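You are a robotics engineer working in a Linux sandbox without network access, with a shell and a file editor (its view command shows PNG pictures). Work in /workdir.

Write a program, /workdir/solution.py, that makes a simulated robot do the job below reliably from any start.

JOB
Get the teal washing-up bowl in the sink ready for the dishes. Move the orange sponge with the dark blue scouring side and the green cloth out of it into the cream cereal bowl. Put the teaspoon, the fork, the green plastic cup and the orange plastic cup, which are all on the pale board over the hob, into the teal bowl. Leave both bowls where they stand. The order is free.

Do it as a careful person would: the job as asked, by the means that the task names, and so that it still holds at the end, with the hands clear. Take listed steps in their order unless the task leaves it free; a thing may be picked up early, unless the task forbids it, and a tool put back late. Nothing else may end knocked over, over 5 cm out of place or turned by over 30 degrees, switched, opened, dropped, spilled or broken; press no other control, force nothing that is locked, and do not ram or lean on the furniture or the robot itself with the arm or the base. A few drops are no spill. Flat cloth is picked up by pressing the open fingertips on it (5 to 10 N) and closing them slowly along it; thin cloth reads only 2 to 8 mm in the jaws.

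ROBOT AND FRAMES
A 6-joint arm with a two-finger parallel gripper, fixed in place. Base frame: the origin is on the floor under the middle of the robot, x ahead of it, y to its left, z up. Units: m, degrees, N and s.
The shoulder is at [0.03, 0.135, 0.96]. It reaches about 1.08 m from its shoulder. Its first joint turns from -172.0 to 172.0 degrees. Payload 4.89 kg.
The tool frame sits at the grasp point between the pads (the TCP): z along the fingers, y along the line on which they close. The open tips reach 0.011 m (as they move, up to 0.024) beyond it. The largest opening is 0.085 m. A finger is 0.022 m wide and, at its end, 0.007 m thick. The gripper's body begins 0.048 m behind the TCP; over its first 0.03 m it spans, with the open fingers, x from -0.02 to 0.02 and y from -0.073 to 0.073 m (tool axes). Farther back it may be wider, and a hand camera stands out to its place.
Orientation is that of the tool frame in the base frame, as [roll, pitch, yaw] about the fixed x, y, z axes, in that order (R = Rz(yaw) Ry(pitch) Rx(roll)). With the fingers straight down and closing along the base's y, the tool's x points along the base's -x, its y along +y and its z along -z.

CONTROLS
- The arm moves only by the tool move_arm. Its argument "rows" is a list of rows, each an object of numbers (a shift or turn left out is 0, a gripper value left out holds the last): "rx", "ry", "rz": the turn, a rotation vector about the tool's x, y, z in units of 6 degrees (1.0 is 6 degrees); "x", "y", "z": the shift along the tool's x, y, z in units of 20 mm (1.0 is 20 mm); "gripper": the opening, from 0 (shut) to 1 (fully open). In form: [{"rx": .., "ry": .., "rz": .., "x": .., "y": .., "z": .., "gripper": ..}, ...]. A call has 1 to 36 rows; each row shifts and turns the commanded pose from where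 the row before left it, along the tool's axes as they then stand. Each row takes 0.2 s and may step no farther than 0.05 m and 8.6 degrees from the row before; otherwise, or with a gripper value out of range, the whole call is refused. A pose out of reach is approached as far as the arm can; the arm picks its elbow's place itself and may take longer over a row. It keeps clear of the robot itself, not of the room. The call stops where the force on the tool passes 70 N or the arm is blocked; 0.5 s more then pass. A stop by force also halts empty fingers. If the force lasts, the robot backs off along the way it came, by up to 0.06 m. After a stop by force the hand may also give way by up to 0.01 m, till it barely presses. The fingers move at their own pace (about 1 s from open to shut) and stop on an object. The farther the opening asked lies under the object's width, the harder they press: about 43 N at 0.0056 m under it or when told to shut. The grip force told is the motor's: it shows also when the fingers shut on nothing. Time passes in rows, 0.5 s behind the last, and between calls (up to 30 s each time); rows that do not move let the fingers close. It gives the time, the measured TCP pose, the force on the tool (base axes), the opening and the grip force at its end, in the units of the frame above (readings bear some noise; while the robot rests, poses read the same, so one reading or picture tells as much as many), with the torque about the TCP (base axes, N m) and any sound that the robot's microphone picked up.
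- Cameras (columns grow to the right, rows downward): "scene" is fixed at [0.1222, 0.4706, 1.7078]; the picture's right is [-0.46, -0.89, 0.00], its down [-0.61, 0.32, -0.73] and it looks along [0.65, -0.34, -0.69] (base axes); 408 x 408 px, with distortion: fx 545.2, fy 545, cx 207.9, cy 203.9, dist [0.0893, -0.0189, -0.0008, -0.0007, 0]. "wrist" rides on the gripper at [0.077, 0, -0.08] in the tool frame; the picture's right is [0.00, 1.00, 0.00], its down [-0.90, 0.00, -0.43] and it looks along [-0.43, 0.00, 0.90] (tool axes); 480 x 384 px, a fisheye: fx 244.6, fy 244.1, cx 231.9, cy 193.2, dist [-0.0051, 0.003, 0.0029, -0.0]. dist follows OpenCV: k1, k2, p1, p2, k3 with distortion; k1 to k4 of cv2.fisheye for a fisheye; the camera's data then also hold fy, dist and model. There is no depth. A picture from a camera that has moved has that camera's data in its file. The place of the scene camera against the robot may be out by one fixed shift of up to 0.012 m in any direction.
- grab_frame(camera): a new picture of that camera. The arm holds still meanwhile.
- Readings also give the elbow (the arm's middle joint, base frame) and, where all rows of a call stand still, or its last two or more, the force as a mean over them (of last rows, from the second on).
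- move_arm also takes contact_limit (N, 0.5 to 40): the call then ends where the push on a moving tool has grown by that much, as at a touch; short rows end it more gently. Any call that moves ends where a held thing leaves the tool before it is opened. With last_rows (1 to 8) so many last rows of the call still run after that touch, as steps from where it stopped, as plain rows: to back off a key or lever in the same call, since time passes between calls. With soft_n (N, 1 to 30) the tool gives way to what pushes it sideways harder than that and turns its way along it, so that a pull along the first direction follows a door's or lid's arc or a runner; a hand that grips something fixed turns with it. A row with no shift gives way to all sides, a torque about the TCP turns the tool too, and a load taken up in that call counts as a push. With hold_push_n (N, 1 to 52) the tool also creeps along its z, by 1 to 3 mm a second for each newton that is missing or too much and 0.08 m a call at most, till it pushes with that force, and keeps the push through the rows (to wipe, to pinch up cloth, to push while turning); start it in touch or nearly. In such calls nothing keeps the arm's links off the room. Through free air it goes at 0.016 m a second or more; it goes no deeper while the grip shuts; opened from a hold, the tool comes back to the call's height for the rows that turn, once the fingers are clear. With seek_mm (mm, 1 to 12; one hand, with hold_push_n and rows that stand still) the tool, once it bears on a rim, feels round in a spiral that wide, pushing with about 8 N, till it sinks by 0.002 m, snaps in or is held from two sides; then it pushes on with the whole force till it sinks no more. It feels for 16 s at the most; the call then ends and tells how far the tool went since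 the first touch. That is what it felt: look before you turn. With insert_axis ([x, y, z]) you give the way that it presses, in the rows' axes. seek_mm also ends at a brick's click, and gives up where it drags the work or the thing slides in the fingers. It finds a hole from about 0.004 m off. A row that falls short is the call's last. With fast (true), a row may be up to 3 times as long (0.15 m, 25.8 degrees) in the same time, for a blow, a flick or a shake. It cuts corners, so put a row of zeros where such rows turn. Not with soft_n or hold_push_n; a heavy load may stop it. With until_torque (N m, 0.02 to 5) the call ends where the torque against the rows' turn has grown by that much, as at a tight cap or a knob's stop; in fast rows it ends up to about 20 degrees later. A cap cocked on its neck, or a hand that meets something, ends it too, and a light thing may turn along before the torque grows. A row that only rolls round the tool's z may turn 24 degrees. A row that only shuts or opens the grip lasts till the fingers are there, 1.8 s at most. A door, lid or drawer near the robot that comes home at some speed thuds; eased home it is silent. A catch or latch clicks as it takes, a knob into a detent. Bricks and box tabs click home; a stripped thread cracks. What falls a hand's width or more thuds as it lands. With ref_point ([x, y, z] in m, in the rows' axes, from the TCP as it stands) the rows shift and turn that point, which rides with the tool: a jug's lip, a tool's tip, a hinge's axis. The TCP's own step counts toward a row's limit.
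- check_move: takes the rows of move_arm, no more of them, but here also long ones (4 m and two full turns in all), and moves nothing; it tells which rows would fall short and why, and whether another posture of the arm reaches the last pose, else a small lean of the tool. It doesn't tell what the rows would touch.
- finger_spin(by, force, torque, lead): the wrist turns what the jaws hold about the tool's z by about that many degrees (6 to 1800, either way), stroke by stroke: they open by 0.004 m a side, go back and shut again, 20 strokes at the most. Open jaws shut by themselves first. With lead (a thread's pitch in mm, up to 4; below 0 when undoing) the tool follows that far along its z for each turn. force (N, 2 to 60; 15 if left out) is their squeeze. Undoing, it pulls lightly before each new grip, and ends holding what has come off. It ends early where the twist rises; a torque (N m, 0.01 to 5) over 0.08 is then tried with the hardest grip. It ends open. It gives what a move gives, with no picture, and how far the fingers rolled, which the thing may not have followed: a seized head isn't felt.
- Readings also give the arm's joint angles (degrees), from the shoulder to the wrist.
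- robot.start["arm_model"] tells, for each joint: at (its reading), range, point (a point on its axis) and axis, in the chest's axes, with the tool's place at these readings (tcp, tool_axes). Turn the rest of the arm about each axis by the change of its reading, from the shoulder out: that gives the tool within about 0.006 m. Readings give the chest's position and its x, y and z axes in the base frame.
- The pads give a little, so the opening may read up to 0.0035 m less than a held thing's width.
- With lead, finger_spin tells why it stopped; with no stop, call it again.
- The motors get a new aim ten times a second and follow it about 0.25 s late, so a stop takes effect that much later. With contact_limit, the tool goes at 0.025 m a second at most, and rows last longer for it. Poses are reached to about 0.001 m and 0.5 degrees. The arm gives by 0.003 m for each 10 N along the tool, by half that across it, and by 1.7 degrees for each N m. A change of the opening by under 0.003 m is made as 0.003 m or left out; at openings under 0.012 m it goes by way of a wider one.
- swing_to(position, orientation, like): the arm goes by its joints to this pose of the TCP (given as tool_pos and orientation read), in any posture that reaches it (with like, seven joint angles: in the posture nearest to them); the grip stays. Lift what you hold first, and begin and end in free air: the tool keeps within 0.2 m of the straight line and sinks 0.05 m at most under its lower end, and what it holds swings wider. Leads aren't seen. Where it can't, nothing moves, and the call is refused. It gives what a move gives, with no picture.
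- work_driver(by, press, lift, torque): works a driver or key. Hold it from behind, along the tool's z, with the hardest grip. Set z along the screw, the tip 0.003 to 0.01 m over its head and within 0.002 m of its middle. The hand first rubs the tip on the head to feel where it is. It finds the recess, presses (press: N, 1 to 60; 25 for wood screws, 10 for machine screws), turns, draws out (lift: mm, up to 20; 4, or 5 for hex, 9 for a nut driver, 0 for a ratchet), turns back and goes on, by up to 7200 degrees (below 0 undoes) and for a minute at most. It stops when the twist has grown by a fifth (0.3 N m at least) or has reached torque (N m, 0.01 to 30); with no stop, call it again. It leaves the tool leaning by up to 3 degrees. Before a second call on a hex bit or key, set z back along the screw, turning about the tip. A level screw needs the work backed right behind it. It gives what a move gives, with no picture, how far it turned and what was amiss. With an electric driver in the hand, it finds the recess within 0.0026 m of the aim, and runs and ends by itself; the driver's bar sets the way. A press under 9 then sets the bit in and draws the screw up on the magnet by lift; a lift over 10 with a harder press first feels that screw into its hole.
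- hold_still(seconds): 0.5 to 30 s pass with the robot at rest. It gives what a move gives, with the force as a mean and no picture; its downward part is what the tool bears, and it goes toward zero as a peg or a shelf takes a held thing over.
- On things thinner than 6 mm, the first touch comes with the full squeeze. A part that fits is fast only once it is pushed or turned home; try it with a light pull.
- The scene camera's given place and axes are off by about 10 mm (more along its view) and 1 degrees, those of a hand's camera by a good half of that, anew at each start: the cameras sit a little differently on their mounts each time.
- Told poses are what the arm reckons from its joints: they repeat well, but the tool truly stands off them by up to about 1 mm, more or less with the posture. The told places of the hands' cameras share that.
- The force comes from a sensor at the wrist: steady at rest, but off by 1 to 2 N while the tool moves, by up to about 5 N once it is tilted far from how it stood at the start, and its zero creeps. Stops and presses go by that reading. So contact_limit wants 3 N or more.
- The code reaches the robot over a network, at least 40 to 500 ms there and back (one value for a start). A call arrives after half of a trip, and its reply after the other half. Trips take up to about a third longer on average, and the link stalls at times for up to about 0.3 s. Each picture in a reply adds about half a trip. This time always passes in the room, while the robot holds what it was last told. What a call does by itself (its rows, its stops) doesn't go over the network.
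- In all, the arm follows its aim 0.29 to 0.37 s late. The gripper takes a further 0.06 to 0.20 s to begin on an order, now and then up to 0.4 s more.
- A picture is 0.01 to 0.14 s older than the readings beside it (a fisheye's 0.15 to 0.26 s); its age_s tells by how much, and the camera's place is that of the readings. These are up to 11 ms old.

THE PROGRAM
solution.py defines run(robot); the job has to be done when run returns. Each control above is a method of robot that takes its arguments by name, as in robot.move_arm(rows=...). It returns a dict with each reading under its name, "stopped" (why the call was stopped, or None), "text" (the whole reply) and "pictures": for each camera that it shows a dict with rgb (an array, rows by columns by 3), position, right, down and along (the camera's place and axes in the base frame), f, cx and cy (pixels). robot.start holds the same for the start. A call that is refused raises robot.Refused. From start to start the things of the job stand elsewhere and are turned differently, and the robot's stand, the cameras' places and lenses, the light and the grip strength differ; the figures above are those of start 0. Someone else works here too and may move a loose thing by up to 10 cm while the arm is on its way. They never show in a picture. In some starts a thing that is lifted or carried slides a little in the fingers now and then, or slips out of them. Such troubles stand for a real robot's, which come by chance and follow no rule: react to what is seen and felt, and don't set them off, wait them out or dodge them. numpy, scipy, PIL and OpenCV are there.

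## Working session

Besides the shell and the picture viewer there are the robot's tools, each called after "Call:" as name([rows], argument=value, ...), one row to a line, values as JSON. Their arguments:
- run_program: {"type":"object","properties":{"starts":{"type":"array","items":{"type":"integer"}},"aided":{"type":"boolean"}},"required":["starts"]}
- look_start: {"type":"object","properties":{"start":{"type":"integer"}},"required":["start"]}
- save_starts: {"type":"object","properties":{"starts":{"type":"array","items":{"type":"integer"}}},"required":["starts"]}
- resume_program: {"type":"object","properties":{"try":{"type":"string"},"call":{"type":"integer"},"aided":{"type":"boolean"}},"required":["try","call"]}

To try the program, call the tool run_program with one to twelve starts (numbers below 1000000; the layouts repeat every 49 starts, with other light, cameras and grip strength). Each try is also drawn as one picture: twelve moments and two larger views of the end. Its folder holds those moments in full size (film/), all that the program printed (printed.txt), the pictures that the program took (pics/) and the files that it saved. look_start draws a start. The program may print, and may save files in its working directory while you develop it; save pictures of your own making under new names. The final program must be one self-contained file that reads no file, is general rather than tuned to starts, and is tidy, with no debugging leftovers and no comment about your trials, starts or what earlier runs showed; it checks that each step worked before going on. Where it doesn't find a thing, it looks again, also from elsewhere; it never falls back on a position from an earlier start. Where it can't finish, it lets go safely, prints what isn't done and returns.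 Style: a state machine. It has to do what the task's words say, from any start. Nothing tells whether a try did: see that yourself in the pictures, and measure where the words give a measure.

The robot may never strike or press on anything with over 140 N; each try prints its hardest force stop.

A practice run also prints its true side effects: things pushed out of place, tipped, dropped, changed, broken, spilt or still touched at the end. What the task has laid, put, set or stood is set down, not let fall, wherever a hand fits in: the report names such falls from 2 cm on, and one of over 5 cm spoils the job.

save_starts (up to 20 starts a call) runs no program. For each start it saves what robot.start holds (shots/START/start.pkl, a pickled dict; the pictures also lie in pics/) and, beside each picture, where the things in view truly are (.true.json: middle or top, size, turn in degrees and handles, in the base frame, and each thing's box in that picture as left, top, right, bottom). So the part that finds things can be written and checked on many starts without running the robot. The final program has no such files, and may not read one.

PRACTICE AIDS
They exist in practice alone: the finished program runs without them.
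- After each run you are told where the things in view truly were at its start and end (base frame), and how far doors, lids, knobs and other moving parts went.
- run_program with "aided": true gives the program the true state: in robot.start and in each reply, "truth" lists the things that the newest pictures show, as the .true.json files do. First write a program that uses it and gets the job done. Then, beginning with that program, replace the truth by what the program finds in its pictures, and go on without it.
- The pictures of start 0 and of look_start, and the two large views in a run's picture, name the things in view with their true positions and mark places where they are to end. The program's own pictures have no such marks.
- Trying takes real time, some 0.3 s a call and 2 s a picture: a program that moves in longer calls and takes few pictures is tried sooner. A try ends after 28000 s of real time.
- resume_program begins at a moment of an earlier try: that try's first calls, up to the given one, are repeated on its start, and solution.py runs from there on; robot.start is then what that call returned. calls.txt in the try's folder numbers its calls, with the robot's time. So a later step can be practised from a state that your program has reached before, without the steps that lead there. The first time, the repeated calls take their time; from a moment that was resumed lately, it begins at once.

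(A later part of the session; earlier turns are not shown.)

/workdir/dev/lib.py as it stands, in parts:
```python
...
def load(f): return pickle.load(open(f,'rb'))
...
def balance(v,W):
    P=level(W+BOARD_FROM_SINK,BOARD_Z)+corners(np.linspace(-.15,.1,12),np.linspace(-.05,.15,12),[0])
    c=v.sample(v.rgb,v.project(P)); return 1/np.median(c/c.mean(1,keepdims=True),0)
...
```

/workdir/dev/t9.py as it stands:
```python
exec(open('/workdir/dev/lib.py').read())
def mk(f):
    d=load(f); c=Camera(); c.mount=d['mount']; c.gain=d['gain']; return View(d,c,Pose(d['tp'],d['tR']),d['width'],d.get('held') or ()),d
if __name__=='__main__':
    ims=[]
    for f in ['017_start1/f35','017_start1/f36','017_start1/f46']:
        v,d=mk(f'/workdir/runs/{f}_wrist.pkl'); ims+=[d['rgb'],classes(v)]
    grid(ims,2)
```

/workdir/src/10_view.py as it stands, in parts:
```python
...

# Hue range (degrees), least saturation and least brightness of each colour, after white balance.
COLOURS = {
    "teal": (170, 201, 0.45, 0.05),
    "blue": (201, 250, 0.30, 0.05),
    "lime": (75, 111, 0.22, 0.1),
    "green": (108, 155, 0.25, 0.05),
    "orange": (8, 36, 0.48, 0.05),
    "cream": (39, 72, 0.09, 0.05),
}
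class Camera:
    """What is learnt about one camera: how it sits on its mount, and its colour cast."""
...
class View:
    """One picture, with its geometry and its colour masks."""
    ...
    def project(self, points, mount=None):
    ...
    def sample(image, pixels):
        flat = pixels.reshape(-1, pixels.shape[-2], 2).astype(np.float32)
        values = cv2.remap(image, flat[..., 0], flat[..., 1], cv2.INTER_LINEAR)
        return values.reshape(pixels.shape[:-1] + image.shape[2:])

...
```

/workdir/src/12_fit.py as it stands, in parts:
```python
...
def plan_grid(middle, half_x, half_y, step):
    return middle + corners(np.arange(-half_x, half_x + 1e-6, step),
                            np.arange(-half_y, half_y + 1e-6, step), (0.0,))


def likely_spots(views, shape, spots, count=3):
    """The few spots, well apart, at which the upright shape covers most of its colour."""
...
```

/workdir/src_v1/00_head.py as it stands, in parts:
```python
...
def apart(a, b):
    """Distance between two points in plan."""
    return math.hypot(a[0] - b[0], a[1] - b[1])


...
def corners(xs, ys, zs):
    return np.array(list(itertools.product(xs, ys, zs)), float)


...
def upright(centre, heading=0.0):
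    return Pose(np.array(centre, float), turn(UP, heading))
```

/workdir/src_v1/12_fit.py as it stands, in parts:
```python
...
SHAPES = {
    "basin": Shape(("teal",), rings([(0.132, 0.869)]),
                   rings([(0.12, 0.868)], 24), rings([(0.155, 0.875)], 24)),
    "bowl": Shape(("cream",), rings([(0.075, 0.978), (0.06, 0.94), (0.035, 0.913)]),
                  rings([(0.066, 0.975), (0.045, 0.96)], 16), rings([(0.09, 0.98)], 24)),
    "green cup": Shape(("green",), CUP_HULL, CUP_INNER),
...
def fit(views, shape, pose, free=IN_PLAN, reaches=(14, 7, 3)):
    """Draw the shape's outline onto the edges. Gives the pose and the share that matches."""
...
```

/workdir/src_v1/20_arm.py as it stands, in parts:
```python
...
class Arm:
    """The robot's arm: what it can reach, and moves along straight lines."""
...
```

View /workdir/viz/s.png

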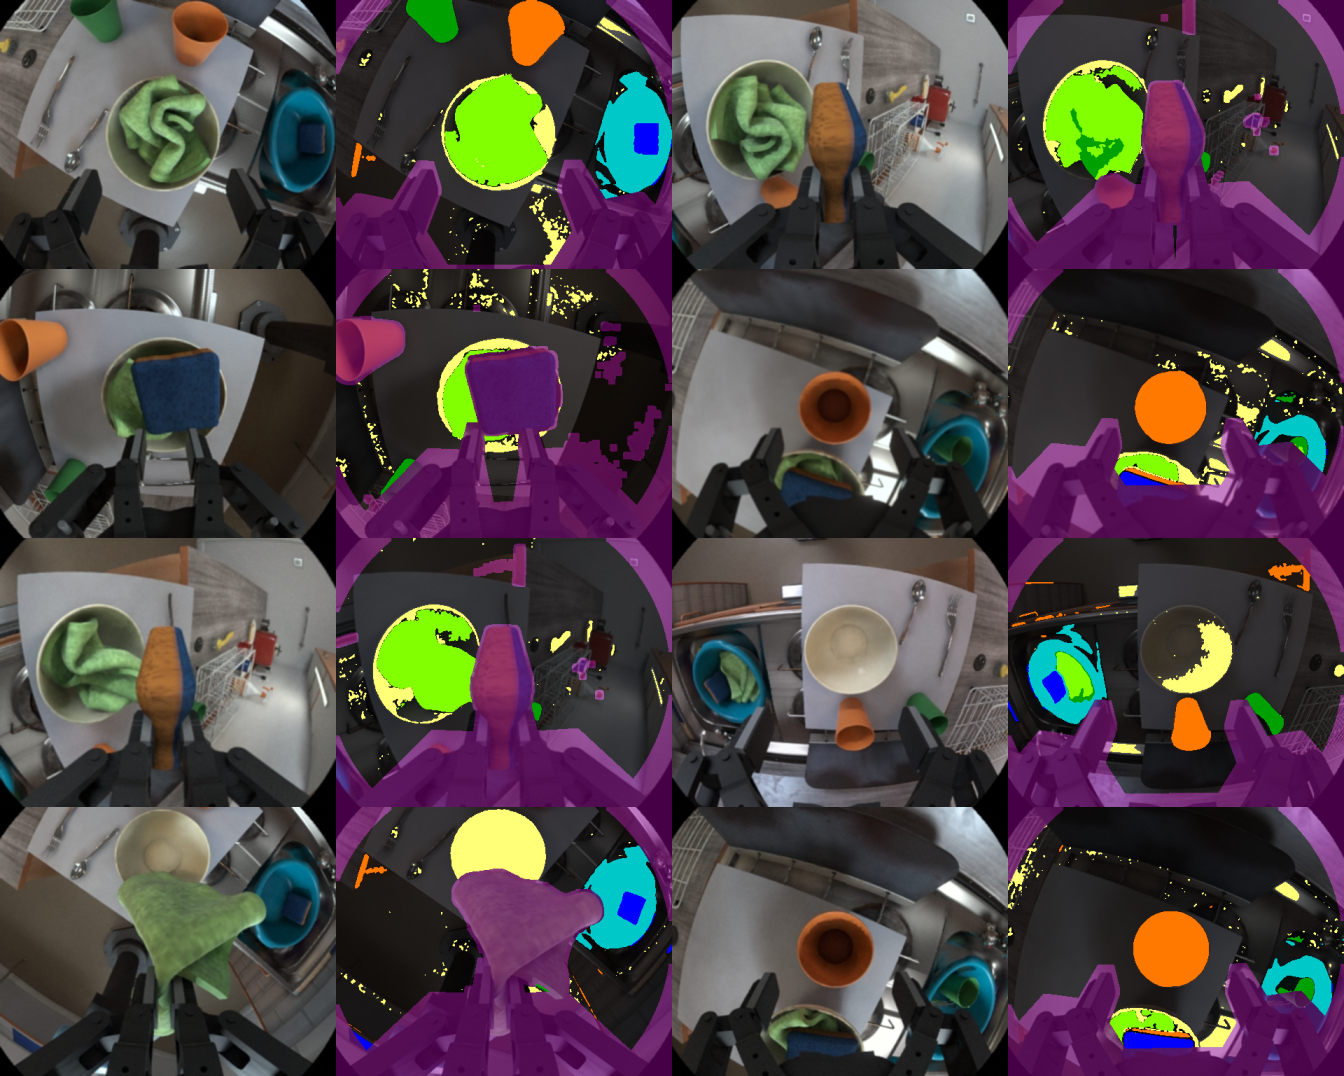

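```bash
cd /workdir && cat > dev/t15.py <<'E'
exec(open('/workdir/dev/t9.py').read().split("if __name__")[0])
for r in sorted(glob.glob('/workdir/runs/01[67]_start*')):
    cup=[];cl=[]
    for f in sorted(glob.glob(r+'/f*_wrist.pkl'))[1:]:
        v,d=mk(f); hsv=cv2.cvtColor(v.rgb,cv2.COLOR_RGB2HSV)
        for t in d['truth'] or []:
            c=np.array(t['centre'])
            if t['name']=='plastic cup' and abs(c[2]-.962)<.002 and c[1]>.24 and apart(c,d['tp'])<.2: P=c+SHAPES['green cup'].inner; L=cup
            elif t['name']=='microfibre cloth' and int(f.split('/f')[-1][:2]) in (6,7,8,9,14): P=c+corners(*[np.linspace(-.025,.025,5)]*2,[0.01]); L=cl
            else: continue
            px=v.project(P); h=v.sample(hsv,px)[v.sample(v.clear,px)>.99]; L+=list(h[(h[:,0]>60)&(h[:,0]<170)&(h[:,1]>.2)])
    print(r[14:],'cup',np.percentile(np.array(cup)[:,0],[3,20,50,97]).round(),'cloth',np.percentile(np.array(cl)[:,0],[3,50,80,97]).round(),'v',np.percentile(np.array(cl)[:,2],[3,50]).round(2))
E
python3 dev/t15.py
```

```text
016_start0 cup [112. 120. 124. 129.] cloth [ 91.  99. 101. 103.] v [0.32 0.5 ]
017_start1 cup [109. 115. 124. 131.] cloth [ 90. 101. 104. 106.] v [0.35 0.54]
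017_start10 cup [106. 117. 124. 131.] cloth [ 95. 104. 107. 110.] v [0.21 0.47]
017_start12 cup [103. 114. 120. 128.] cloth [ 86. 102. 104. 108.] v [0.15 0.42]
017_start2 cup [115. 122. 127. 131.] cloth [ 91. 104. 107. 108.] v [0.31 0.56]
017_start3 cup [116. 121. 127. 134.] cloth [ 95. 104. 106. 109.] v [0.26 0.44]
017_start5 cup [111. 119. 127. 135.] cloth [ 95. 106. 108. 112.] v [0.21 0.47]
017_start7 cup [106. 118. 123. 129.] cloth [ 93. 100. 102. 104.] v [0.37 0.53]
017_start8 cup [103. 119. 123. 126.] cloth [ 93.  98.  99. 101.] v [0.24 0.59]
```

```bash
cd /workdir && python3 - <<'E'
def sub(f,a,b,n=1):
    s=open(f).read(); assert a in s,(f,a); open(f,'w').write(s.replace(a,b,n))
sub('src/10_view.py','"lime": (75, 111,','"lime": (75, 113,')
sub('src/10_view.py','"cream": (39, 72,','"cream": (39, 113,')
sub('src/10_view.py','after white balance.\n','after white balance.\n# Cream reaches into green, since the cloth tints the bowl that it lies in.\n')
E
python3 dev/t13.py; python3 - <<'E'
exec(open('/workdir/dev/lib.py').read())
# start pictures: is the basin found, and where?
bad=0
for s in range(49):
    st=load(f'/workdir/shots/{s}/start.pkl'); W=[t for t in json.load(open(f'/workdir/shots/{s}/pics/000_wrist.true.json'))['things']+json.load(open(f'/workdir/shots/{s}/pics/000_scene.true.json'))['things'] if t['name']=='washing-up bowl'][0]['centre']
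    class R: start=st
    arm=Arm(R); spots=plan_grid(np.array([0.8,0,0]),.35,.6,.015); o=[]
    for v in (View(st['pictures']['wrist'],Camera(),arm.aim.pose,arm.width),View(st['pictures']['scene'],Camera())):
        fits=[fit([v],SHAPES['basin'],upright(p)) for p in likely_spots([v],SHAPES['basin'],spots)]
        p,sh=max(fits,key=lambda f:f[1],default=(None,0)); o.append((round(apart(p.centre,W),3) if p else None,round(float(sh),2)))
    if o[0][1]<.5 or o[0][0]>.02 or (o[1][1]>=.4 and o[1][0]>.04): print(s,arm.aim.point,o)
E
```

```text
016_start0/f33_wrist.pkl basin 0.0019 0.51 ()
016_start0/f38_wrist.pkl bowl 0.0062 0.57 ()
017_start1/f33_wrist.pkl basin 0.0008 0.52 None
017_start1/f44_wrist.pkl bowl 0.0055 0.68 ()
017_start10/f44_wrist.pkl bowl 0.0055 0.71 ()
017_start3/f39_wrist.pkl basin 0.0016 0.54 None
017_start5/f33_wrist.pkl basin 0.001 0.54 None
017_start5/f38_wrist.pkl bowl 0.0059 0.68 ()
017_start7/f21_wrist.pkl basin 0.0013 0.53 None
basin 180 err [0.0013 0.0024 0.0029] share [0.51 0.58 0.66]
bowl 47 err [0.0022 0.0048 0.0062] share [0.57 0.69 0.88]
green cup board 20 err [0.0018 0.0024 0.0028] share [0.64 0.67 0.97]
green cup basin 18 err [0.0013 0.002  0.0022] share [0.89 0.95 1.  ]
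orange cup board 10 err [0.0016 0.0027 0.003 ] share [0.77 0.86 0.93]
orange cup basin 9 err [0.0014 0.0019 0.002 ] share [1. 1. 1.]
0 [0.3341 0.1977 1.237 ] [(0.021, 0.64), (0.02, 0.41)]
5 [ 0.4814 -0.2874  1.2194] [(0.006, 0.67), (0.068, 0.44)]
6 [0.3713 0.2959 1.2131] [(None, 0.0), (0.015, 0.67)]
10 [0.5474 0.0534 1.2009] [(0.004, 0.71), (0.045, 0.88)]
14 [ 0.4662 -0.0835  1.2811] [(0.006, 0.91), (0.043, 0.64)]
19 [0.3431 0.1817 1.2046] [(0.021, 0.79), (0.03, 0.97)]
20 [0.3183 0.2217 1.2846] [(0.022, 0.54), (0.011, 0.92)]
21 [ 0.4606 -0.1139  1.2247] [(0.006, 0.96), (0.057, 0.69)]
22 [0.5734 0.1018 1.1952] [(0.013, 0.78), (0.059, 0.53)]
32 [0.4678 0.0779 1.2572] [(0.002, 1.04), (0.094, 0.55)]
40 [ 0.428  -0.2043  1.2521] [(0.021, 0.53), (0.017, 0.89)]
44 [0.452  0.0948 1.2166] [(0.031, 0.71), (0.002, 0.55)]
47 [ 0.4311 -0.2365  1.2463] [(0.011, 0.89), (0.062, 0.64)]
```

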